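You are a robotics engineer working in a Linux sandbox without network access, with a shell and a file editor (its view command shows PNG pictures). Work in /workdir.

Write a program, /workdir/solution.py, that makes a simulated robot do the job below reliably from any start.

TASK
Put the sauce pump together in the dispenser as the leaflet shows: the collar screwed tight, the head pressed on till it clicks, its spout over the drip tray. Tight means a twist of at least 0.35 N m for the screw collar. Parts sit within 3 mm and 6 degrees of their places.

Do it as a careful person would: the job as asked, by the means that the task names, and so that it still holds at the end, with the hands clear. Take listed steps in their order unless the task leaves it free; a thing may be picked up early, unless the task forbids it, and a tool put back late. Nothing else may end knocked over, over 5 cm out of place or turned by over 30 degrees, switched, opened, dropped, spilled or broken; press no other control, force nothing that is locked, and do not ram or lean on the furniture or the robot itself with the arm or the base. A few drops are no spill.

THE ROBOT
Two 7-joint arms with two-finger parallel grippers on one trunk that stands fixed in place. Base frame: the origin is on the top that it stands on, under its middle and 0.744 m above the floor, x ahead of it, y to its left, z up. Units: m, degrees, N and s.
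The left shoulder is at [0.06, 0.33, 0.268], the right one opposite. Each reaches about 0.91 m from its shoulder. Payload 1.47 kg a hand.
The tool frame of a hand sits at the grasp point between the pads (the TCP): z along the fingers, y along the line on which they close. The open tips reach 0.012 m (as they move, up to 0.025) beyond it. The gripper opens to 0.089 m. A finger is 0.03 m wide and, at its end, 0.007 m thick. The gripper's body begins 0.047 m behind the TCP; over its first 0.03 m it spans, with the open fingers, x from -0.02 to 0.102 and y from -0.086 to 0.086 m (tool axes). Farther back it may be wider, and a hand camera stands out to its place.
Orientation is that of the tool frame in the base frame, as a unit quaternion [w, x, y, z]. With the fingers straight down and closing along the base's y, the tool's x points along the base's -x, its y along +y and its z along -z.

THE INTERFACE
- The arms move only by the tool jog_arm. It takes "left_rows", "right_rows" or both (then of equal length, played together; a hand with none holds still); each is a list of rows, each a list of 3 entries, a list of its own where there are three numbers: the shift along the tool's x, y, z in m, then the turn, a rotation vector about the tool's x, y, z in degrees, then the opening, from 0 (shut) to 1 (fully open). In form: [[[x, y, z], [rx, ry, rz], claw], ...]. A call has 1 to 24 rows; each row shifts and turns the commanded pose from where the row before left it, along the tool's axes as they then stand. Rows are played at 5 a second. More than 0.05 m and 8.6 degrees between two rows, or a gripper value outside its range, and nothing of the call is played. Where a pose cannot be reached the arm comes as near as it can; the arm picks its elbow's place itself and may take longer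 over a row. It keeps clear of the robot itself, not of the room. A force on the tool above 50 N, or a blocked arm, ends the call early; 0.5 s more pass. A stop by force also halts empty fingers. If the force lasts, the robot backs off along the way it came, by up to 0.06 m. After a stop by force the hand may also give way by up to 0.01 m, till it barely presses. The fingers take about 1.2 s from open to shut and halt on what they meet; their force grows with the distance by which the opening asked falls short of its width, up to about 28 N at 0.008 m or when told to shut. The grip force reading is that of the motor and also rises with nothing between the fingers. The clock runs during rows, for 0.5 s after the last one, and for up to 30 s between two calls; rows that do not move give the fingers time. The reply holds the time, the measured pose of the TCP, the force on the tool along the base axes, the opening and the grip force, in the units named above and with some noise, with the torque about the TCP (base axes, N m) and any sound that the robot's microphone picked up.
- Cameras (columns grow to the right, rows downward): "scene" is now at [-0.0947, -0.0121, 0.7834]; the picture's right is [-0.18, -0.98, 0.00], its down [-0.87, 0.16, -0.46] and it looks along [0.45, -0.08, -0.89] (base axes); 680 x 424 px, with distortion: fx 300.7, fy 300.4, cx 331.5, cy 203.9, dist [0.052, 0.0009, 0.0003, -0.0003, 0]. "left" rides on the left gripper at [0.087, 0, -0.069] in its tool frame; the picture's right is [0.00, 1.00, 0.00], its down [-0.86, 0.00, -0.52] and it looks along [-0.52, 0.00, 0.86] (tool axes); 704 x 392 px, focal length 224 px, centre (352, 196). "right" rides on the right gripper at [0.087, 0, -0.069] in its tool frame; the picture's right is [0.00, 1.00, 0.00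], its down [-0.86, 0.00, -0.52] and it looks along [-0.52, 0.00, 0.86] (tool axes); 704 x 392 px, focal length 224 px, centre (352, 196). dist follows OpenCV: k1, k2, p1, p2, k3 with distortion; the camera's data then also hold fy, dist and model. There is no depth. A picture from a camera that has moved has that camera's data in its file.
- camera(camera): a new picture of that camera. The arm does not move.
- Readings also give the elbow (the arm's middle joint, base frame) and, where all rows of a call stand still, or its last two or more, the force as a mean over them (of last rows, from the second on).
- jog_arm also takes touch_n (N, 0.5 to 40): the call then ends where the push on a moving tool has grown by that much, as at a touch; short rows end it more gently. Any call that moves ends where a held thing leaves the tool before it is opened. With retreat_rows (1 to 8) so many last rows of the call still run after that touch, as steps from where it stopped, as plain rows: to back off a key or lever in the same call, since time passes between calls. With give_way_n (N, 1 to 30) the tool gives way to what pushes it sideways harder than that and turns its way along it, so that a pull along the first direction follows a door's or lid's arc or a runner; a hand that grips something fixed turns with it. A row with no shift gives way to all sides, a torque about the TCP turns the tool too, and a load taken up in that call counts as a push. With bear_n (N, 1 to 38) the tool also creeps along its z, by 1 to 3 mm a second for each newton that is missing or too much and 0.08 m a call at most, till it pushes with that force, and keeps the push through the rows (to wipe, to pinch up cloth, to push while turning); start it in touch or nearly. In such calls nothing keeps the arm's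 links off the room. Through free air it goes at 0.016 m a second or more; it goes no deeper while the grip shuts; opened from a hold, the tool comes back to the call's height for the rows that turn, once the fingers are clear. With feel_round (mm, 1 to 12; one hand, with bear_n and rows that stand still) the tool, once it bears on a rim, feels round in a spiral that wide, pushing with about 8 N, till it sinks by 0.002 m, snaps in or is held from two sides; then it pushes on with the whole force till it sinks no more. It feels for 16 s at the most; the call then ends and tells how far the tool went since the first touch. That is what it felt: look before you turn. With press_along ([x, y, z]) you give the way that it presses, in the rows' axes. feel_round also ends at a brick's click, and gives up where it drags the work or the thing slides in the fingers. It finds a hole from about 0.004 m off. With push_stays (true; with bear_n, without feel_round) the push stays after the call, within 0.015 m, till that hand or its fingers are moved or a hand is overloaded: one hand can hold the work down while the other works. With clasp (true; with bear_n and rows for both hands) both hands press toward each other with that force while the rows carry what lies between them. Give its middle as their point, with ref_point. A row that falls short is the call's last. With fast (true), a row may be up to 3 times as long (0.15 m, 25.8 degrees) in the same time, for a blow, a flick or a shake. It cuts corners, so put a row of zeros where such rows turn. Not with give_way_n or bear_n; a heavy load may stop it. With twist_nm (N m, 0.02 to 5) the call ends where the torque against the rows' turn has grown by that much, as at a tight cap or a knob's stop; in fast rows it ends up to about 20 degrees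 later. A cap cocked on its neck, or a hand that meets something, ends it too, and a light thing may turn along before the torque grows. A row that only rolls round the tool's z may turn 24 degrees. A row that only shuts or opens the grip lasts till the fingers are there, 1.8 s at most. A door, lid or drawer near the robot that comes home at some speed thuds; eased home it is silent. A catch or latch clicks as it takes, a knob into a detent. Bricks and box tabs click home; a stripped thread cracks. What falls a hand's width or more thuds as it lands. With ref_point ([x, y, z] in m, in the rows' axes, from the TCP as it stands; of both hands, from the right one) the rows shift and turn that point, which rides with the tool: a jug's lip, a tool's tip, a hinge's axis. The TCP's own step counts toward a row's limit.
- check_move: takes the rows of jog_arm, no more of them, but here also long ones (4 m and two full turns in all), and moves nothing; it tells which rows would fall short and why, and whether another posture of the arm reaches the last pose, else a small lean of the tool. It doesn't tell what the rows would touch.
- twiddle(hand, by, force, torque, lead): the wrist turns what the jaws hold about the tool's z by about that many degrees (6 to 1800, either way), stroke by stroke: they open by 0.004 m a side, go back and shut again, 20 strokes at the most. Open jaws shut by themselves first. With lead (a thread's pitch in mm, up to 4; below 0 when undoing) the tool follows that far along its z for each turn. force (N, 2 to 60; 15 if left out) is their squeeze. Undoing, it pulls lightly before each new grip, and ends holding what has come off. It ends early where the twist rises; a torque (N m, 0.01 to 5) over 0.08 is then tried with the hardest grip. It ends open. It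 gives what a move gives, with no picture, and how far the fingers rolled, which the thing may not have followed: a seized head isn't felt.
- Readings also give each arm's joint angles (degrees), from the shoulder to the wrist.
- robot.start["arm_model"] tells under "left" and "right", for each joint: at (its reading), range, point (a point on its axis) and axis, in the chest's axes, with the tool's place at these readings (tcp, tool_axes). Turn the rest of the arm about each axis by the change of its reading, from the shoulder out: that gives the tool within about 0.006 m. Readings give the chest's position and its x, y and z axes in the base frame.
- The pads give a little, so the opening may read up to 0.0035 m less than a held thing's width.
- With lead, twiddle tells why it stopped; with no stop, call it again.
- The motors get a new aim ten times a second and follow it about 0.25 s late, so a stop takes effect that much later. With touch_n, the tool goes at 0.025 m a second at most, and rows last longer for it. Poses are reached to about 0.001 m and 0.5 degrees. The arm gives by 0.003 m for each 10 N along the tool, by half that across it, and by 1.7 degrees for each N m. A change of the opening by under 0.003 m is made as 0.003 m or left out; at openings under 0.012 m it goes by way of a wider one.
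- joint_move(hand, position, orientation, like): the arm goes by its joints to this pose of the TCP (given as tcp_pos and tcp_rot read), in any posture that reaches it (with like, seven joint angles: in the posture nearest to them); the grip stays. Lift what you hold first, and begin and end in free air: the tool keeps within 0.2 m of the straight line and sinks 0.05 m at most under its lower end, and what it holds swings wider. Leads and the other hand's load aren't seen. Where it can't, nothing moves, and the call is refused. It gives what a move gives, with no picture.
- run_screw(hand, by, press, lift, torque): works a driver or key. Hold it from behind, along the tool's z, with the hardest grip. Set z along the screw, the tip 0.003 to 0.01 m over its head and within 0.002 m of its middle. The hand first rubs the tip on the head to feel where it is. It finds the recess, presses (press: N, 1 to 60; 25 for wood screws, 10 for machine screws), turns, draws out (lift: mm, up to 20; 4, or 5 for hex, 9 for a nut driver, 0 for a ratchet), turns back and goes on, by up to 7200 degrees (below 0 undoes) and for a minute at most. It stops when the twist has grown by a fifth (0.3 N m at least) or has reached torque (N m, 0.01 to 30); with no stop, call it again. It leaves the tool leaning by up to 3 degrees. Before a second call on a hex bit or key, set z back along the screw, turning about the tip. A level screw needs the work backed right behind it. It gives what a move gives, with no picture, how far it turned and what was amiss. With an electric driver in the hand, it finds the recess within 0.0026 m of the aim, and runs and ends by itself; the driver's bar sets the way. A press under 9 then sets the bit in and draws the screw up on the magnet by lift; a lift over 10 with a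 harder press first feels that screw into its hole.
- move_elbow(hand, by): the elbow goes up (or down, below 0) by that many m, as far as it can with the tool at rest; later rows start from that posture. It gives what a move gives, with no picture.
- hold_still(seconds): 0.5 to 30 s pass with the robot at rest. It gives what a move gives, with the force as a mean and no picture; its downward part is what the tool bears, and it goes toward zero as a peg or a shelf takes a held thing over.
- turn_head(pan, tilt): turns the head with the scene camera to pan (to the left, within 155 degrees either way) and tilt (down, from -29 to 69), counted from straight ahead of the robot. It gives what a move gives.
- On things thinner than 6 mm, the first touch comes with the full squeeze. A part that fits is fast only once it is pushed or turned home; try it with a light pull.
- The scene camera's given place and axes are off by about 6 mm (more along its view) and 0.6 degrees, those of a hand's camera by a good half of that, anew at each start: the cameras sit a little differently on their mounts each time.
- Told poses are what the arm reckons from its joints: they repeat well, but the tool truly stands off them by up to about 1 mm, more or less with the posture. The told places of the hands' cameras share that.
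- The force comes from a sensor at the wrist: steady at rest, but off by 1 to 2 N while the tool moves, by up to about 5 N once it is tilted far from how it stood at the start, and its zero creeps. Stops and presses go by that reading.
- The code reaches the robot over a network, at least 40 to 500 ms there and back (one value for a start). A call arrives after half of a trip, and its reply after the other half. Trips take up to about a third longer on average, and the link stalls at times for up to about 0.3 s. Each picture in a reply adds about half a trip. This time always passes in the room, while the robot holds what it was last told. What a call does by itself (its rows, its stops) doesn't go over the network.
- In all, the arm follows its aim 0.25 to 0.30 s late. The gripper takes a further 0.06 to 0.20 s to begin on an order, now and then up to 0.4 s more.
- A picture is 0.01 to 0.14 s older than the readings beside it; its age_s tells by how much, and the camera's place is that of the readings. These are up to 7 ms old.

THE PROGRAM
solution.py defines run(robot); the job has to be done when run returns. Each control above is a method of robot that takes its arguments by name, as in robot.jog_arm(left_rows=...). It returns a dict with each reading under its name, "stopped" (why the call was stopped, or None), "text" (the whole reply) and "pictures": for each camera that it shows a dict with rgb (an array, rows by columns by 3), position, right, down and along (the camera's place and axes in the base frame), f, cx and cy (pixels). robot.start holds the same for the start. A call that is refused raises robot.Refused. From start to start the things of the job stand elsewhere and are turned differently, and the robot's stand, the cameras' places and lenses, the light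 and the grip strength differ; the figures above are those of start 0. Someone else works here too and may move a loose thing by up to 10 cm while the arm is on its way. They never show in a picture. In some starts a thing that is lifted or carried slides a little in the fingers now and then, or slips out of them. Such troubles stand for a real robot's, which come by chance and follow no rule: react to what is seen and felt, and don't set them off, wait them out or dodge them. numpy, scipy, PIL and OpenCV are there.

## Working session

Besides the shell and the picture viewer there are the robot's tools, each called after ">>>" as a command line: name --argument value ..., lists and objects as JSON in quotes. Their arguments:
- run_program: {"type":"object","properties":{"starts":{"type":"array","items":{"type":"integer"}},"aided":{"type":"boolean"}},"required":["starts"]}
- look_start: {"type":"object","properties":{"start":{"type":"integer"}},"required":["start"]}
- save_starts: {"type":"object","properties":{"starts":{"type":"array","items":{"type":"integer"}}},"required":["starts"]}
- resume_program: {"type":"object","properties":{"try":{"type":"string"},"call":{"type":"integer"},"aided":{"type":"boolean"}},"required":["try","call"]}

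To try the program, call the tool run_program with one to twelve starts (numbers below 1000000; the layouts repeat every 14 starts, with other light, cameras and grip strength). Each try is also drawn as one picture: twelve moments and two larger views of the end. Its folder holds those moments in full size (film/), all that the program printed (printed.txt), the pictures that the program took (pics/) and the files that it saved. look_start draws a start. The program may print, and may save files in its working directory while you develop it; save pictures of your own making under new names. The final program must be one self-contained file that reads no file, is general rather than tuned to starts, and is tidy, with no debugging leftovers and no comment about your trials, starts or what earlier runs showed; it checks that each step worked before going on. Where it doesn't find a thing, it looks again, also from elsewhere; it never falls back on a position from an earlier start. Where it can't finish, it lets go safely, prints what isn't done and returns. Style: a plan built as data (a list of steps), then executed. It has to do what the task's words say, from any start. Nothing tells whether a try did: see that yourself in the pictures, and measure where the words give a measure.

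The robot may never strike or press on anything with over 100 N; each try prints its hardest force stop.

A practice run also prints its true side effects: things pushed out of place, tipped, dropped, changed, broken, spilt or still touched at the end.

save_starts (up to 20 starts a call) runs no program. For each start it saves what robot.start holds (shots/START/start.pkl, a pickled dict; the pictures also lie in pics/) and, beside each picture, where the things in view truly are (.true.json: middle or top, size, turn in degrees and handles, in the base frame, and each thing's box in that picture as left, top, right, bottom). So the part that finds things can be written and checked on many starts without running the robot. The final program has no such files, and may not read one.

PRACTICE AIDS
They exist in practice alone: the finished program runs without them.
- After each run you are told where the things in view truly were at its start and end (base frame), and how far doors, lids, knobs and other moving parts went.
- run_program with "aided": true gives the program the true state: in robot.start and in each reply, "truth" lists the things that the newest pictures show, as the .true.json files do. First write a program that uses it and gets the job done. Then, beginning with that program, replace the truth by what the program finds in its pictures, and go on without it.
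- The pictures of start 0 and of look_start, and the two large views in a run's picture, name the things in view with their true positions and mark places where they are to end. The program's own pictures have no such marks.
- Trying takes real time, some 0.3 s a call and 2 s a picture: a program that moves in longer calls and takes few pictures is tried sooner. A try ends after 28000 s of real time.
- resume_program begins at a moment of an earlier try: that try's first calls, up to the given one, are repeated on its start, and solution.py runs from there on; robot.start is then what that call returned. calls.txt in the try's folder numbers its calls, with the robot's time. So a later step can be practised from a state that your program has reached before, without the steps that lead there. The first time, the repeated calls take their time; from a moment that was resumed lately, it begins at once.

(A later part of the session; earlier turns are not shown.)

```bash
cd /workdir; wc -l src/*.py; cat src/00_head.py src/50_room.py
```

```text
    21 src/00_head.py
   190 src/10_geometry.py
    72 src/20_shapes.py
   337 src/30_vision.py
   159 src/40_body.py
   113 src/50_room.py
   303 src/60_motion.py
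   343 src/70_errands.py
   163 src/72_finding.py
   100 src/75_survey.py
   109 src/80_handling.py
   300 src/85_pump.py
   202 src/90_plan.py
  2412 total
"""Puts the sauce pump together in its dispenser, in the order of the leaflet.

The scene camera finds the dispenser and the furniture.  The hand cameras, calibrated
on their own fingers, find the parts and check every step.  Each part is fetched by
the arm and with the grasp that keep clear of everything both where it lies and at
the dispenser.  Lengths are in m, angles in degrees, poses are 4 x 4 matrices.
"""
import itertools
from dataclasses import dataclass, replace
from functools import cached_property, lru_cache

import cv2
import numpy as np
from scipy.sparse.csgraph import dijkstra
from scipy.spatial import ConvexHull
from scipy.spatial.transform import Rotation


class Setback(Exception):
    """Something did not work this time and may be tried again."""

# ---------------------------------------------------------------- the room

CAN = Shape("can", DISPENSER.solids[2:], DISPENSER.rims)
NEIGHBOURS_HEIGHT = 0.33
FURNITURE_BELIEF = 0.25


class Room:
    """What is known of the counter and of the things on it."""

    def __init__(self, dispenser, bases):
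        self.dispenser = dispenser
        self.leaflet = self.stand = None
        self.feet = [Thing(FOOT, shift(base)) for base in bases]
        self.loose = {}  # the parts on the counter
        self.fitted = {}  # the poses, in the dispenser's frame, of the parts that are in it
        self.lost = {}  # where parts that have gone missing were last
        self.views = []  # the close views taken so far

    @property
    def top(self):
        return self.dispenser.pose[2, 3] - 0.003

    @property
    def clutter(self):
        """How high above the counter a part may stand, seen or not."""
        return 0.008 + (PLUNGER if BARREL in self.fitted else BARREL).height

    @property
    def furniture(self):
        things = [self.dispenser, *self.feet]
        things += [Thing(TENT, self.leaflet.pose)] if self.leaflet else []
        return things + ([self.stand] if self.stand else [])

    @property
    def pump(self):
        return [Thing(shape, self.dispenser.pose @ pose) for shape, pose in self.fitted.items()]

    @property
    def things(self):
        return [*self.furniture, *self.pump, *self.loose.values()]

    def lose(self, shape, way=0):
        """Notes that a part has to be looked for again, about that way from where it was."""
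        self.lost[shape] = self.loose.pop(shape).middle + way

    def cells(self, step, border=0.0):
        """Points that cover the counter."""
        xs, ys = (span(low + border, high - border, step) for low, high in (DEPTH, LENGTH))
        return carry(self.dispenser.pose, grid(xs, ys, [-0.003]))

    def floor(self, point):
        """The height of what a small thing at this place would rest on."""
        heights = [self.top]
        for thing in self.furniture:
            for solid in thing.shape.solids:
                level = np.r_[thing.local(point)[:2], solid.middle[2]]
                if solid.colour == FLOOR and solid.distance(level) < 0:
                    heights.append(thing.pose[2, 3] + solid.corners[:, 2].max())
        return max(heights)

    def distance(self, points, skip=()):
        """Distance from the things, the wall and what may stand beyond the counter's ends."""
        x, y, z = np.moveaxis(self.dispenser.local(points), -1, 0)
        beyond = np.maximum(LENGTH[1] + 0.05 - abs(y), z - NEIGHBOURS_HEIGHT)
        distances = [thing.distance(points) for thing in self.things if thing.shape not in skip]
        return np.min([x - DEPTH[0] - 0.012, beyond, *distances], axis=0)


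def find_dispenser(view):
    """The best guess at the dispenser in a wide view, and its support."""
    tiles = [Thing(CAN, shift(place)) for place in grid(span(-.2, .9, .1), span(-.8, .8, .1), [0])]
    cans = [search([tile], [view], patch(0.048, 0.004))
            for tile in tiles if view.shows(tile.middle)]
    fits = []
    for can, _ in sorted(cans, key=lambda entry: -entry[1])[:8]:
        turned = [Thing(DISPENSER, can.pose @ turn(Z, angle)) for angle in range(0, 360, 6)]
        dispenser, _ = search(turned, [view], patch(0.003, 0.003))
        dispenser = align(dispenser, [view], slack(.01, .01, .0003, rz=5))
        fits.append((dispenser, support(dispenser, [view])[0]))
    return likeliest(fits)


def find_leaflet(room, view):
    """The leaflet, as the pale card behind the dispenser, and its support."""
    behind = room.dispenser.pose @ shift((-0.28, 0, -0.003))
    turned = [Thing(LEAFLET, behind @ turn(Z, 90 + angle)) for angle in span(-40, 40, 2.5)]
    offsets = grid(span(-.15, .15, .0075), span(-.24, .24, .0075), [0]) @ behind[:3, :3].T
    return refit(search(turned, [view], offsets, pallor)[0], [view], pallor)


def find_stand(room, view):
    """The drying stand, sought where the counter is blue, and its support; or none."""
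    places = room.cells(0.01, border=0.03)
    around = places[:, None] + patch(0.03, 0.015)
    places = places[np.multiply(*view.read(view.blueness, around)).mean(1) > 0.2]
    if len(places) == 0:
        return None, 0
    turned = [Thing(STAND, pose) for pose in turn(Z, span(0, 175, 5))]
    rough, blue = search(turned, [view], places, azure)
    turned = [Thing(STAND, rough.pose @ turn(Z, end + angle))
              for end in (0, 180) for angle in span(-12, 12, 3)]
    offsets = grid(span(-.06, .06, .003), span(-.018, .018, .003), [0]) @ rough.pose[:3, :3].T
    stand, _ = refit(search(turned, [view], offsets)[0], [view])
    return stand, support(stand, [view], strictness=0.8)[0] * min(blue / 0.5, 1)


def refit(thing, views, measure=support):
    """A piece of furniture fitted to the views from near its pose, and its support."""
    turned = [Thing(thing.shape, thing.pose @ turn(Z, angle)) for angle in span(-3, 3, 1)]
    thing, _ = search(turned, views, patch(0.03, 0.003), measure)
    thing = align(thing, views, slack(.003, .003, .001, rz=1))
    return thing, measure(thing, views)[0]
```

```bash
cd /workdir; cat src/90_plan.py src/75_survey.py
```

```text
# ---------------------------------------------------------------- the steps

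GLANCES = (0, -30, 30, -60, 60)
CLEARANCE = 0.1


def find_furniture(rig):
    """Finds the dispenser and the leaflet, turning the head and raising the hands if need be."""
    pan, tilt = rig.robot.start["head pan, tilt"]
    for glance in GLANCES:
        if glance:
            rig.call("turn_head", pan=float(np.clip(pan + glance, -150, 150)), tilt=tilt)
            for hand in rig.hands:
                hand.rise(float(np.clip(0.5 - hand.pose[2, 3], 0, 0.05)))
        view = rig.overview()
        dispenser, score = find_dispenser(view)
        if score > 0.34:
            room = Room(dispenser, [hand.base for hand in rig.hands])
            room.leaflet, score = find_leaflet(room, view)
            room.stand, _ = find_stand(room, view)
            log("furniture", score, _)  #dbg
            if score > FURNITURE_BELIEF:
                rig.room = room
                return plan_lookouts(rig)
    raise Setback("the dispenser and the leaflet do not both show")


def ready_hand(rig, name):
    """Calibrates the hand's camera, and fits the leaflet to its views."""
    room, hand = rig.room, next(hand for hand in rig.hands if hand.name == name)
    before = room.dispenser, hand.mount.pose
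    views = calibrate(hand)
    if support(room.dispenser, views)[0] < 0.4:
        room.dispenser, hand.mount.pose = before
        raise Setback("its views do not agree on the dispenser")
    rig.ready.append(hand)
    room.views += views
    leaflet, score = refit(room.leaflet, room.views, pallor)
    log("furniture", score)  #dbg
    if score > FURNITURE_BELIEF:
        room.leaflet = leaflet


def place_stand(rig):
    """Looks at the drying stand till a view shows it well, as its pegs could pass for parts."""
    room = rig.room
    stand, score = likeliest(find_stand(room, view) for view in room.views)
    while score < 1.5 * FURNITURE_BELIEF and len(room.views) < MOST_VIEWS:
        around = [guess.middle + patch(0.1, 0.02) for guess in (room.stand, stand) if guess]
        points = np.vstack(around) if around else room.cells(0.03)
        room.views.append(look_at(rig.ready, points, 1, room.views))
        stand, score = likeliest([(stand, score), find_stand(room, room.views[-1])])
    log("furniture stand", score, len(room.views), stand and fmt(stand.pose), TRUTH.get("drying stand", {}).get("centre"))  #dbg
    if score > FURNITURE_BELIEF:
        room.stand = stand


def find_parts(rig):
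    """Looks for all parts; any that do not show now are looked for again when their turn comes."""
    room = rig.room
    survey(rig, set(PARTS) - set(room.loose), room.dispenser.middle, 0.3, room.views)
    for t in room.loose.values(): log("found", t.shape.name, wrong(t))  #dbg


def fit(rig, part):
    """Puts the part on the pump, unless it is there already, and sees that it is."""
    room, shape = rig.room, part.shape
    lost_here = shape in room.lost and np.hypot(*room.dispenser.local(room.lost[shape])[:2]) < 0.03
    if shape not in room.loose and (shape in room.fitted or lost_here):
        inspect(rig, part)
    if shape not in room.fitted:
        put_in(rig, part)
        inspect(rig, part)
    if shape not in room.fitted:
        raise Setback(f"the {shape.name} does not show on the pump")


def seat(rig, part):
    """Fits the part, and presses it down if it stands too high."""
    room, shape = rig.room, part.shape
    fit(rig, part)
    if shape is not RING and proud(room, part) > LEEWAY:
        press_home(rig, part)
    if shape not in room.fitted or proud(room, part) > LEEWAY:
        raise Setback(f"the {shape.name} is not home")


def screw_on(rig, part):
    """Fits the part and screws it tight."""
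    fit(rig, part)
    tighten(rig, part)


def snap_on(rig, part):
    """Fits the part, and presses it down if it has not clicked yet."""
    room, shape = rig.room, part.shape
    fit(rig, part)
    if not rig.clicked:
        press_home(rig, part)
    if shape not in room.fitted or not (rig.clicked or proud(room, part) <= LEEWAY):
        raise Setback(f"the {shape.name} has not clicked home")


def point_spout(rig):
    """Sees that the spout points at the middle of the drip tray, and turns the head if not."""
    room = rig.room
    for _ in range(3):
        if HEAD not in room.fitted:
            snap_on(rig, PARTS[HEAD])
        if abs(heading(room.fitted[HEAD][:3, 0])) < 3.5:
            return
        aim_spout(rig)
        inspect(rig, PARTS[HEAD])
    raise Setback("the spout is not over the drip tray")


def stand_clear(rig):
    """Parks the hands well away from the pump."""
    head = PARTS[HEAD].seated(rig.room)
    for hand in rig.hands:
        hand.keep_off(np.r_[head.middle, CLEARANCE][None])
        if np.linalg.norm(hand.pose[:3, 3] - head.middle) < CLEARANCE:
            raise Setback(f"the {hand.name} hand is still over the pump")


def recover(rig):
    """After a setback, puts what is held back where it came from and lifts the hands."""
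    for hand in rig.hands:
        try:
            if hand.load:
                hand.travel(hand.errand.departure)
                set_down(hand, hand.errand.thing.pose)
            hand.back_off()
        except Setback as setback:
            print(f"Putting it back: {setback}.")
        if hand.load:
            put_down_here(hand)


def put_down_here(hand):
    """Lowers the held part straight down till it rests on something, and lets go of it there."""
    room, thing = hand.rig.room, carried(hand)
    try:
        way = room.top - thing.corners[:, 2].min()
        bring(hand, shift(way * Z) @ thing.pose, 0.005, touch_n=TOUCH)
        room.lost[thing.shape] = carried(hand).middle
        let_go(hand)
    except Setback as setback:
        print(f"Putting it down: {setback}.")


@dataclass(frozen=True)
class Step:
    """A piece of the job.  Its action checks its result and raises Setback if that is wanting."""
    text: str
    action: callable
    arguments: tuple = ()
    attempts: int = 10
    vital: bool = True  # whether the job ends where this step fails


PLAN = [
    Step("find the dispenser", find_furniture, attempts=3),
    Step("calibrate the left hand's camera", ready_hand, ("left",), attempts=3, vital=False),
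    Step("calibrate the right hand's camera", ready_hand, ("right",), attempts=3, vital=False),
    Step("find the drying stand", place_stand, attempts=3, vital=False),
    Step("find the parts", find_parts, attempts=1, vital=False),
    Step("put the barrel into the dispenser's neck", seat, (PARTS[BARREL],)),
    Step("drop the ball into the barrel", fit, (PARTS[BALL],)),
    Step("put the spring into the barrel", fit, (PARTS[SPRING],)),
    Step("push the plunger into the barrel", seat, (PARTS[PLUNGER],)),
    Step("screw the collar tight on the neck", screw_on, (PARTS[COLLAR],)),
    Step("slide the portion ring onto the stem", seat, (PARTS[RING],)),
    Step("press the head on till it clicks", snap_on, (PARTS[HEAD],)),
    Step("point the spout over the drip tray", point_spout),
    Step("take the hands clear", stand_clear),
]


def carry_out(rig, step):
    """Tries a step till it has worked; tells whether it has."""
    for _ in range(step.attempts):
        try:
            step.action(rig, *step.arguments)
            return True
        except Exception as trouble:  # foreseen or not, the hands have to be made safe
            if not isinstance(trouble, Setback): import traceback; log(">> Error", traceback.format_exc())  #dbg
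            print(f"Trying to {step.text}: {trouble}.")
            if rig.room:
                recover(rig)
    return False


def run(robot):
    keep_start(robot); TAG[0] = "survey"  #dbg
    rig = Rig(robot)
    for number, step in enumerate(PLAN):
        if not carry_out(rig, step) and step.vital:
            print("Not done: " + "; ".join(left.text for left in PLAN[number:]) + ".")
            return
        log("DONE", step.text, "t=%.0f" % rig.reply["time"]); keep_state(rig, max(number - 2, min(number, 1)))  #dbg
    print("The pump is put together.")
# ---------------------------------------------------------------- looking round

LOOK_HEIGHT = 0.21
MOST_VIEWS = 16


def sharpness(distance):
    """How surely a hand camera would show the smallest part from a distance."""
    return np.clip((0.52 - distance) / 0.2, 0, 1)


def unblocked(room, eye, points, balls):
    """Which points neither the furniture nor the robot's balls hide from the eye."""
    rays, middles = points - eye, balls[:, :3] - eye
    along = np.clip(unit(rays) @ middles.T, 0, np.linalg.norm(rays, axis=1)[:, None])
    free = (unit(rays)[:, None] * along[..., None] - middles) ** 2 @ np.ones(3) > balls[:, 3] ** 2
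    return free.all(1) & ~np.any([thing.hides(points, eye) for thing in room.furniture], axis=0)


def plan_lookouts(rig):
    """Gives each hand the postures from which it can safely look down on the counter."""
    places = shift(rig.room.cells(0.08) + LOOK_HEIGHT * Z)
    poses = (places[:, None] @ turn(Z, span(0, 315, 45)) @ DOWN).reshape(-1, 4, 4)
    for hand in rig.hands:
        postures, _ = hand.postures(poses, swings=[0])
        spare = hand.room_to_spare(postures, FULL_OPENING, level=rig.room.clutter, alone=True)
        apart = np.linalg.norm((hand.tool(postures)[:, :3, 3] - hand.other.base)[:, :2], axis=1)
        hand.lookouts = postures[(spare.min(1) > ROUTE_MARGIN) & (apart > 0.25)
                                 & (hand.strain(postures) < 0.5)]


def best_lookouts(hand, points, worth, earlier):
    """The hand's lookouts with their merit: what they show of the points, from a new side."""
    cameras = hand.tool(hand.lookouts) @ hand.mount.pose
    x, y, z = np.moveaxis(carry(inverse(cameras), points), -1, 0)
    framed = (abs(x) < 1.3 * z) & (abs(y + 0.1 * z) < 0.66 * z)
    gains = worth * framed * sharpness(np.sqrt(x * x + y * y + z * z))
    gains /= (1 + sweep(hand.lookouts, hand.posture) / 250 + hand.misgiving(hand.lookouts))[:, None]
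    for view in earlier:
        change = np.linalg.norm((cameras - view.pose)[:, :3] @ (0, 0.1, 0, 1), axis=1)
        gains *= np.minimum(change / 0.12, 1)[:, None]
    found = []
    for k in np.argsort(-gains.sum(1))[:120]:
        near, posture = gains[k] > 0, hand.lookouts[k]
        free = unblocked(hand.rig.room, cameras[k, :3, 3], points[near], hand.blinds(posture))
        found.append((gains[k, near] @ free, hand, posture))
    return found


def look_at(hands, points, worth, earlier):
    """Takes the best new view of the points that one of the hands can get to."""
    options = [entry for hand in hands for entry in best_lookouts(hand, points, worth, earlier)]
    for _, hand, posture in sorted(options, key=lambda entry: -entry[0])[:24:4]:
        try:
            hand.visit(posture)
            return hand.look()
        except Setback as setback:
            print(f"Going to look: {setback}.")
    raise Setback("no hand can get to a place to look from")


def calibrate(hand):
    """Finds the camera's true place from the fingers and from views of the dispenser."""
    room, views = hand.rig.room, []
    points = carry(room.dispenser.pose, np.vstack([SCREWS + 0.004 * Z, circle(0.113, 0.06, 8)]))
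    for _ in range(3):
        views.append(look_at([hand], points, 1, views))
        if len(views) == 1:
            centre_on_fingers(views[0])
            room.dispenser, _ = refit(room.dispenser, views)
        room.dispenser = align(room.dispenser, views, slack(.01, .01, .01, rz=2), calibrate=True)
        for view in views:
            view.uncover()
        log("   calibrate", hand.name, fmt(inverse(NOMINAL) @ hand.mount.pose), fmt(room.dispenser.pose), support(room.dispenser, views))  #dbg
    return views


def survey(rig, wanted, centre, spread, views):
    """Looks round, nearer the centre first, until the wanted parts are found."""
    room, guesses = rig.room, []
    cells = room.cells(0.03, border=0.015) + 0.012 * Z
    for _ in range(MOST_VIEWS):
        if views:
            guesses = recognise(room, views, wanted)
            wanted = wanted - set(room.loose)
            if not wanted:
                return
        points = np.vstack([cells, *(thing.middle for thing in guesses)])
        worth = np.exp(-np.linalg.norm(points - centre, axis=1) / spread)
        guessed = np.arange(len(points)) >= len(cells)
        worth[guessed] = 0.1 * worth.sum()
        for view in views:
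            seen = view.shows(points) * sharpness(np.linalg.norm(points - view.eye, axis=1))
            worth *= 1 - np.where(guessed, 0.6, 0.95) * seen
        views.append(look_at(rig.ready, points, worth, views))
    # A guess will do for now, as each part gets a close look before it is taken.
    room.loose.update({thing.shape: thing for thing in guesses})
    missing = wanted - set(room.loose)
    if missing:
        raise Setback("I cannot find the " + ", ".join(shape.name for shape in missing))
```

```bash
cd /workdir; cat src/80_handling.py src/60_motion.py
```

```text
# ---------------------------------------------------------------- handling the parts

TOUCH = 4  # N


def carried(hand):
    return hand.load.moved(hand.pose)


def bring(hand, pose, pace=0.025, **stops):
    """Moves the held part in a straight line to a pose; tells why it stopped early, if it did."""
    return hand.glide(pose @ inverse(hand.load.pose), pace, **stops)


def size_up(hand, errand, views):
    """Takes a closer look at the part, and gives the pose in which to grasp it."""
    room, shape = hand.rig.room, errand.thing.shape
    missed_before = shape in room.lost
    views.append(hand.look())
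    review(room, views, shape)
    if shape not in room.loose:
        if missed_before:
            hand.shunned.append(errand.departure)
        raise Setback(f"the {shape.name} is not where it was")
    thing = room.loose[shape]
    if np.linalg.norm(thing.corners - errand.thing.corners, axis=1).max() > 0.012:
        raise Setback(f"the {shape.name} has moved")
    return thing.pose @ errand.grasp


def come_down(errand):
    """Goes to the part and brings the fingers down beside it, checking on it twice on the way."""
    hand, part = errand.hand, errand.part
    room, views = hand.rig.room, []
    tips = carry(errand.thing.pose @ errand.grasp, fingers(part.opening).corners)
    depth = errand.thing.corners[:, 2].max() - tips[:, 2].min()
    room.loose[part.shape] = errand.thing
    hand.back_off()
    hand.open_to(part.opening)
    hand.visit(errand.departure, errand.arrival)
    grasp = size_up(hand, errand, views)
    hand.glide(shift(errand.lift * (depth + 0.015) / LIFT) @ grasp)
    grasp = size_up(hand, errand, views)
    hand.glide(shift(errand.lift * (depth + 0.004) / LIFT) @ grasp)
    hand.glide(grasp, touch_n=TOUCH)
    if hand.pose[2, 3] > grasp[2, 3] + 0.006:
        hand.shunned.append(errand.departure)
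        raise Setback(f"the fingers did not get down to the {part.shape.name}")


def shove(errand):
    """Pushes the part slowly along the counter."""
    hand, way = errand.hand, (errand.place - errand.thing.pose)[:3, 3]
    hand.glide(shift(way) @ hand.pose, 0.002, touch_n=2 * TOUCH)
    hand.rig.room.lose(errand.part.shape, way)
    hand.back_off()


def pick_up(errand):
    """Grips the part and lifts it."""
    hand, part, room = errand.hand, errand.part, errand.hand.rig.room
    hand.open_to(0)
    log("   gripped", part.shape.name, hand.width, hand.reading("grasp_force"), hand.reading("force"))  #dbg
    if abs(hand.width - part.width) > 0.004:
        hand.open_to(part.opening)
        hand.shunned.append(errand.departure)
        raise Setback(f"the fingers did not close on the {part.shape.name}")
    load = room.loose.pop(part.shape).moved(inverse(hand.pose))
    hand.load = load.moved(shift(-(load.middle @ Y) * Y))
    hand.errand, hand.grip = errand, hand.width
    TAG[0] = "grip " + part.shape.name; hand.look()  #dbg
    bring(hand, shift(0.012 * unit(errand.lift)) @ carried(hand).pose, 0.006)
    bring(hand, shift(errand.lift * 0.88) @ carried(hand).pose)


def let_go(hand):
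    """Opens the fingers and draws them back up, clear of the part."""
    hand.open_to(hand.errand.part.opening)
    hand.back_off()


def set_down(hand, place):
    """Puts the held part on the counter at the place below it."""
    room = hand.rig.room
    bring(hand, shift(0.012 * Z) @ place)
    bring(hand, shift(-0.01 * Z) @ place, 0.003, touch_n=TOUCH)
    room.loose[hand.load.shape] = settled(room, carried(hand))
    let_go(hand)


def fetch(rig, part):
    """Brings the part, upright, over the dispenser; gives the hand that holds it."""
    room = rig.room
    for _ in range(5):
        if part.shape not in room.loose:
            survey(rig, {part.shape}, room.lost.get(part.shape, room.dispenser.middle), 0.1, [])
        errand, direct = next_errand(rig, part)
        log("errand", errand.thing.shape.name, errand.hand.name, "shove" if errand.part.shoved else direct, round(errand.cost, 1), "tilt", round(180 - lean(errand.grasp)), "lean", round(lean(errand.thing.pose)), errand.departure.round(), errand.arrival.round())  #dbg
        TAG[0] = "pick " + part.shape.name  #dbg
        come_down(errand)
        if errand.part.shoved:
            shove(errand)
            continue
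        pick_up(errand)
        errand.hand.travel(errand.arrival)
        if direct:
            return errand.hand
        set_down(errand.hand, errand.place)
    raise Setback(f"the {part.shape.name} cannot be brought to the dispenser")
# ---------------------------------------------------------------- moving the hands

ROUTE_MARGIN = 0.02
SELF_GUARD = (.07, .11, .2, .21), (.007, 0, 0, .012)  # by height, the gap the robot keeps to itself
JOINT_LEVERS = np.array([1, 1, 0.7, 0.7, 0.5, 0.4, 0.2])  # how much each joint sweeps


def sweep(one, other):
    return np.linalg.norm((one - other) * JOINT_LEVERS, axis=-1)


def between(one, other, step):
    return np.linspace(one, other, int(np.ceil(sweep(one, other) / step)) + 1)


def upright_postures(rolls):
    """A lattice of postures with the tool pointing down."""
    lattice = grid(span(-160, 160, 20), span(-50, 30, 20), span(50, 130, 20), rolls)
    base, shoulder, elbow, roll = lattice.T
    wrist = 180 - shoulder - elbow
    return np.c_[base, shoulder, 0 * base, elbow, 0 * base, wrist, roll][wrist < 150]


class Hand(Arm):
    """One arm with its gripper and camera."""

    def __init__(self, rig, name):
        start = rig.reply
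        super().__init__(start["arm_model"][name], np.array(start["chest position"]))
        self.rig, self.name = rig, name
        self.claw = min(1.0, self.width / FULL_OPENING)
        self.load = None  # the part that is held, in the tool frame
        self.errand = None  # the errand on which it was taken
        self.grip = 0.0  # the opening at which it was gripped
        self.perch = self.pose[:3, 3]  # where the hand last was in free air
        self.mount = Mount(inverse(self.pose) @ told_pose(start["pictures"][name]))
        self.shunned = []  # postures that the arm could not be brought to
        self.lookouts = np.zeros((0, 7))  # postures for looking at the counter

    def reading(self, key):
        return np.array(self.rig.reply[f"{self.name}_{key}"], float)

    @property
    def posture(self):
        return self.reading("joint angles")

    @property
    def width(self):
        return float(self.reading("gripper_width"))

    @property
    def pose(self):
        rotation = Rotation.from_quat(np.roll(self.reading("tcp_rot"), -1))
        return frame(rotation.as_matrix(), self.reading("tcp_pos"))

    @property
    def bulk(self):
        return self.balls(self.posture, self.width)[0]

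    @property
    def other(self):
        return next(hand for hand in self.rig.hands if hand is not self)

    def room_to_spare(self, postures, width, load=None, level=None, alone=False):
        """For each posture and ball, the gap beyond its margin to the nearest obstacle.

        Given a level, the hand has to stay that far above the counter.  Alone, the other
        arm is taken to have made way.
        """
        room = self.rig.room
        carried = filling(load.shape) if load else np.zeros((0, 4))
        if load:
            carried[:, :3] = carry(load.pose, carried[:, :3])
        balls, links, margins = self.balls(postures, width, carried)
        gap = room.distance(balls[..., :3]) - balls[..., 3]
        height = balls[..., 2] - balls[..., 3] - room.top
        if level is None:
            height[:, margins <= FINGER_MARGIN] = 1
        height[:, links > 3] -= level or 0
        robot = np.vstack([MAST_BALLS, HEAD_BALL, self.other.column if alone else self.other.bulk])
        robot[:, 3] += np.interp(robot[:, 2], *SELF_GUARD)
        gap = np.minimum.reduce([gap, height, gaps(balls, robot)])
        for far, near in ((links == TOOL, links <= 3), ((links > 4) & (links < TOOL), links <= 2)):
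            gap[:, far] = np.minimum(gap[:, far], gaps(balls[:, far], balls[:, near]))
        return (gap - margins)[:, links > 1]

    def cost(self, postures, width, **conditions):
        """How awkward and how cramped postures are; infinite where they would touch."""
        spare = self.room_to_spare(postures, width, alone=True, **conditions)
        cramp = np.sqrt(np.exp(-np.maximum(spare, 0) / 0.005).sum(1))
        cost = self.strain(postures) + cramp + 5 * self.misgiving(postures)
        return np.where(spare.min(1) > 0, cost, np.inf)

    def misgiving(self, postures):
        """How near postures are to those that have failed."""
        return sum((np.exp(-sweep(postures, failed) / 15) for failed in self.shunned),
                   np.zeros(len(postures)))

    def approaches(self, poses, lift, width):
        """For each tool pose, the cost of coming down the lift to it, and the first posture."""
        postures, which = self.postures(poses)
        costs = np.zeros(len(which))
        for share in (0, 0.2, 0.5, 1):
            if len(which):
                goals = shift(share * lift) @ poses[which]
                postures, reached = self.solve(goals, postures, rounds=5)
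                costs += np.where(reached, self.cost(postures, width), np.inf) / 4
                postures, which, costs = (a[np.isfinite(costs)] for a in (postures, which, costs))
        best, starts = np.full(len(poses), np.inf), np.zeros((len(poses), 7))
        order = np.argsort(-costs)
        best[which[order]], starts[which[order]] = costs[order], postures[order]
        return best, starts

    def route(self, goal):
        """Postures that lead to the goal with straight, free ways between them."""
        ends = np.array([self.posture, goal])
        level = 0.07 if self.load else self.rig.room.clutter

        def spare(postures):
            return self.room_to_spare(postures, self.width, self.load, level).min(1)

        def free(postures):
            allowed = at_ends - 0.003 + 0.0004 * sweep(postures[:, None], ends)
            return spare(postures) >= np.minimum(allowed.min(1), ROUTE_MARGIN)

        def passable(one, other):
            return free(between(one, other, 2)).all()

        at_ends = spare(ends)
        if passable(*ends):
            return [goal]
        steps = grid((-.08, 0, .08), (-.08, 0, .08), (0.03, 0.1, 0.2))
        nearby = [self.solve(shift(steps) @ self.tool(end), np.tile(end, (len(steps), 1)))[0]
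                  for end in ends]
        nodes = np.vstack([*nearby, upright_postures(np.r_[ends[:, 6], -120, 0, 120])])
        nodes = nodes[np.isfinite(self.strain(nodes)) & (self.misgiving(nodes) < 0.5)]
        nodes = np.vstack([ends, nodes[free(nodes)]])
        lengths = sweep(nodes[:, None], nodes) + 5
        close = lengths <= np.sort(lengths)[:, min(30, len(nodes) - 1), None]
        close[:2] = True
        lengths *= close | close.T
        proven = set()
        for _ in range(400):
            total, before = dijkstra(lengths ** 1.3, indices=1, return_predecessors=True)
            if not np.isfinite(total[0]):
                break
            path = [0]
            while path[-1] != 1:
                path.append(before[path[-1]])
            for a, b in set(zip(path, path[1:])) - proven:
                if not passable(nodes[a], nodes[b]):
                    lengths[a, b] = lengths[b, a] = 0
                    break
                proven.add((a, b))
            else:
                for k in reversed(range(1, len(path) - 1)):
                    if passable(nodes[path[k - 1]], nodes[path[k + 1]]):
                        del path[k]
                return nodes[path[1:]]
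        self.shunned.append(goal)
        raise Setback(f"there is no free way for the {self.name} arm")

    def act(self, control, **arguments):
        """Works a control; tells why it stopped early, if it did, and notices a lost load."""
        stopped = self.rig.call(control, **arguments)
        if control == "joint_move":
            self.perch = self.pose[:3, 3]
        empty = "left the tool" in (stopped or "") or self.width < 0.6 * self.grip - 0.002
        if self.load and empty:
            lost, self.load = self.load.moved(self.pose), None
            self.rig.room.lost[lost.shape] = lost.middle
            log("   lost at", lost.middle, stopped, self.width)  #dbg
            raise Setback(f"the {lost.shape.name} has slipped out of the fingers")
        return stopped

    def back_off(self):
        """Goes back up to where the hand last was in free air."""
        way = self.perch - self.pose[:3, 3]
        if way[2] > 0.008:
            self.glide(shift(way if np.linalg.norm(way[:2]) > 0.015 else way * Z) @ self.pose)

    def travel(self, goal):
        """Goes to a posture through free air."""
        self.back_off()
        for corner in self.route(goal):
            for posture in between(self.posture, corner, 40)[1:]:
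                pose = self.tool(posture)
                quaternion = np.roll(Rotation.from_matrix(pose[:3, :3]).as_quat(), 1)
                stopped = self.act("joint_move", hand=self.name, position=pose[:3, 3].tolist(),
                                   orientation=quaternion.tolist(), like=posture.tolist())
                log("   travel", self.name, posture.round(), (self.posture - posture).round(1), stopped)  #dbg
                if stopped:
                    self.shunned.append(posture)
                    raise Setback(f"the {self.name} arm was stopped on its way: {stopped}")

    def make_way(self, postures, width):
        """Moves aside, if need be, for the other arm to go through the given postures."""
        other = self.other
        way = np.vstack([between(a, b, 15) for a, b in zip([other.posture, *postures], postures)])
        ends = np.vstack(other.balls(postures, width)[0])
        taken = np.vstack([*other.balls(way, width)[0], ends, ends - (0, 0, 0.06, 0)])
        self.keep_off(taken[np.unique(np.rint(taken / 0.03), axis=0, return_index=True)[1]])

    def keep_off(self, taken):
        """Parks well clear of the room that the given balls take up, unless it is so already."""
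        self.back_off()
        roll = np.clip(self.posture[6], -140, 140)
        options = np.vstack([self.posture, upright_postures([roll])])
        options = options[np.r_[True, np.isfinite(self.strain(options[1:]))]]
        balls, links, _ = self.balls(options, self.width)
        apart = np.array([gaps(entry[links > 0], taken) for entry in balls])
        spare = self.room_to_spare(options, self.width, level=0.25).min(1)
        cost = np.exp(-np.maximum(apart, -0.02) / 0.025).sum(1)
        cost += 0.01 * sweep(options, self.posture)
        cost[1:] += np.where(spare[1:] > ROUTE_MARGIN, 0.5, np.inf)
        tried = set()
        for choice in np.argsort(cost):
            if choice == 0:
                return
            if options[choice, 0] // 60 not in tried:
                tried.add(options[choice, 0] // 60)
                try:
                    return self.travel(options[choice])
                except Setback as setback:
                    print(f"Parking the {self.name} arm: {setback}.")

    def visit(self, *postures):
        """Goes to the first of the postures, once the other arm has made way for all of them."""
        self.back_off()
        self.other.make_way(np.array(postures), self.width)
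        self.travel(postures[0])

    def play(self, motions, **stops):
        """Moves the tool by steps in its own frame; tells why it stopped early, if it did."""
        rows = [[motion[:3, 3].tolist(),
                 Rotation.from_matrix(motion[:3, :3]).as_rotvec(degrees=True).tolist(), self.claw]
                for motion in motions]
        for first in range(0, len(rows), 24):
            stopped = self.act("jog_arm", **{f"{self.name}_rows": rows[first:first + 24]}, **stops)
            if stopped:
                return stopped
        return None

    def glide(self, goal, pace=0.025, **stops):
        """Moves the tool straight, by pace a row; tells why it stopped early, if it did."""
        motion = inverse(self.pose) @ goal
        step = np.r_[motion[:3, 3], Rotation.from_matrix(motion[:3, :3]).as_rotvec()]
        count = int(max(np.linalg.norm(step[:3]) / pace, np.linalg.norm(step[3:]) / 0.1)) + 1
        poses = [twist(step * k / count) for k in range(count + 1)]
        stopped = self.play([inverse(a) @ b for a, b in zip(poses, poses[1:])], **stops)
        log("   glide", (step[:3] * 1000).round(1), "off", ((self.pose - goal)[:3, 3] * 1000).round(1), Rotation.from_matrix(self.pose[:3, :3] @ goal[:3, :3].T).as_rotvec(degrees=True).round(1), "F", self.reading("force"), "q", self.posture.round(), (stopped or "")[:60], self.rig.reply.get("heard", ""))  #dbg
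        return stopped

    def rise(self, height, pace=0.025):
        return self.glide(shift(height * Z) @ self.pose, pace)

    def open_to(self, width):
        """Sets the opening, letting go of any load; at none the fingers grip."""
        self.claw, self.load = min(1.0, width / FULL_OPENING), None
        self.play([np.eye(4)])

    def blinds(self, posture):
        """The balls of the robot that may block the hand's camera in a posture."""
        balls = np.vstack([MAST_BALLS, self.other.bulk, self.balls(posture, self.width)[0]])
        balls[:, 3] += np.where(balls[:, 3] > 0.005, 0.006, 0.0007)
        eye = (self.tool(posture) @ self.mount.pose)[:3, 3]
        return balls[np.linalg.norm(balls[:, :3] - eye, axis=1) > 0.045]

    def look(self):
        """A picture from the hand's camera, once the arm is at rest."""
        self.play([np.eye(4)])
        reply = self.rig.robot.camera(camera=self.name)
        view = View(reply["pictures"][self.name], self.pose, self.mount, self.blinds(self.posture),
                    self.width)
        record(self, view, reply)  #dbg
        return view


class Rig:
    """The robot, its last reply, and what it has learnt of the room."""

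    def __init__(self, robot):
        self.robot, self.reply = robot, robot.start
        self.hands = [Hand(self, name) for name in ("left", "right")]
        self.ready = []  # the hands whose cameras are calibrated
        self.room = None
        self.clicked = False  # whether something was heard to snap home

    def call(self, control, **arguments):
        """Works a control; tells why it stopped early, if it did."""
        try:
            self.reply = getattr(self.robot, control)(**arguments)
        except self.robot.Refused as refusal:
            return f"refused: {refusal}"
        if self.reply.get("heard"): log("   HEARD", self.reply["heard"])  #dbg
        self.clicked |= any(sound in str(self.reply.get("heard")) for sound in ("snap", "click"))
        return self.reply["stopped"]

    def overview(self):
        """A picture from the scene camera."""
        picture = self.robot.camera(camera="scene")["pictures"]["scene"]
        balls = np.vstack([MAST_BALLS[MAST_BALLS[:, 2] < 0.6], *(hand.bulk for hand in self.hands)])
        return View(picture, told_pose(picture), Mount(np.eye(4)), balls + (0, 0, 0, 0.008))
```

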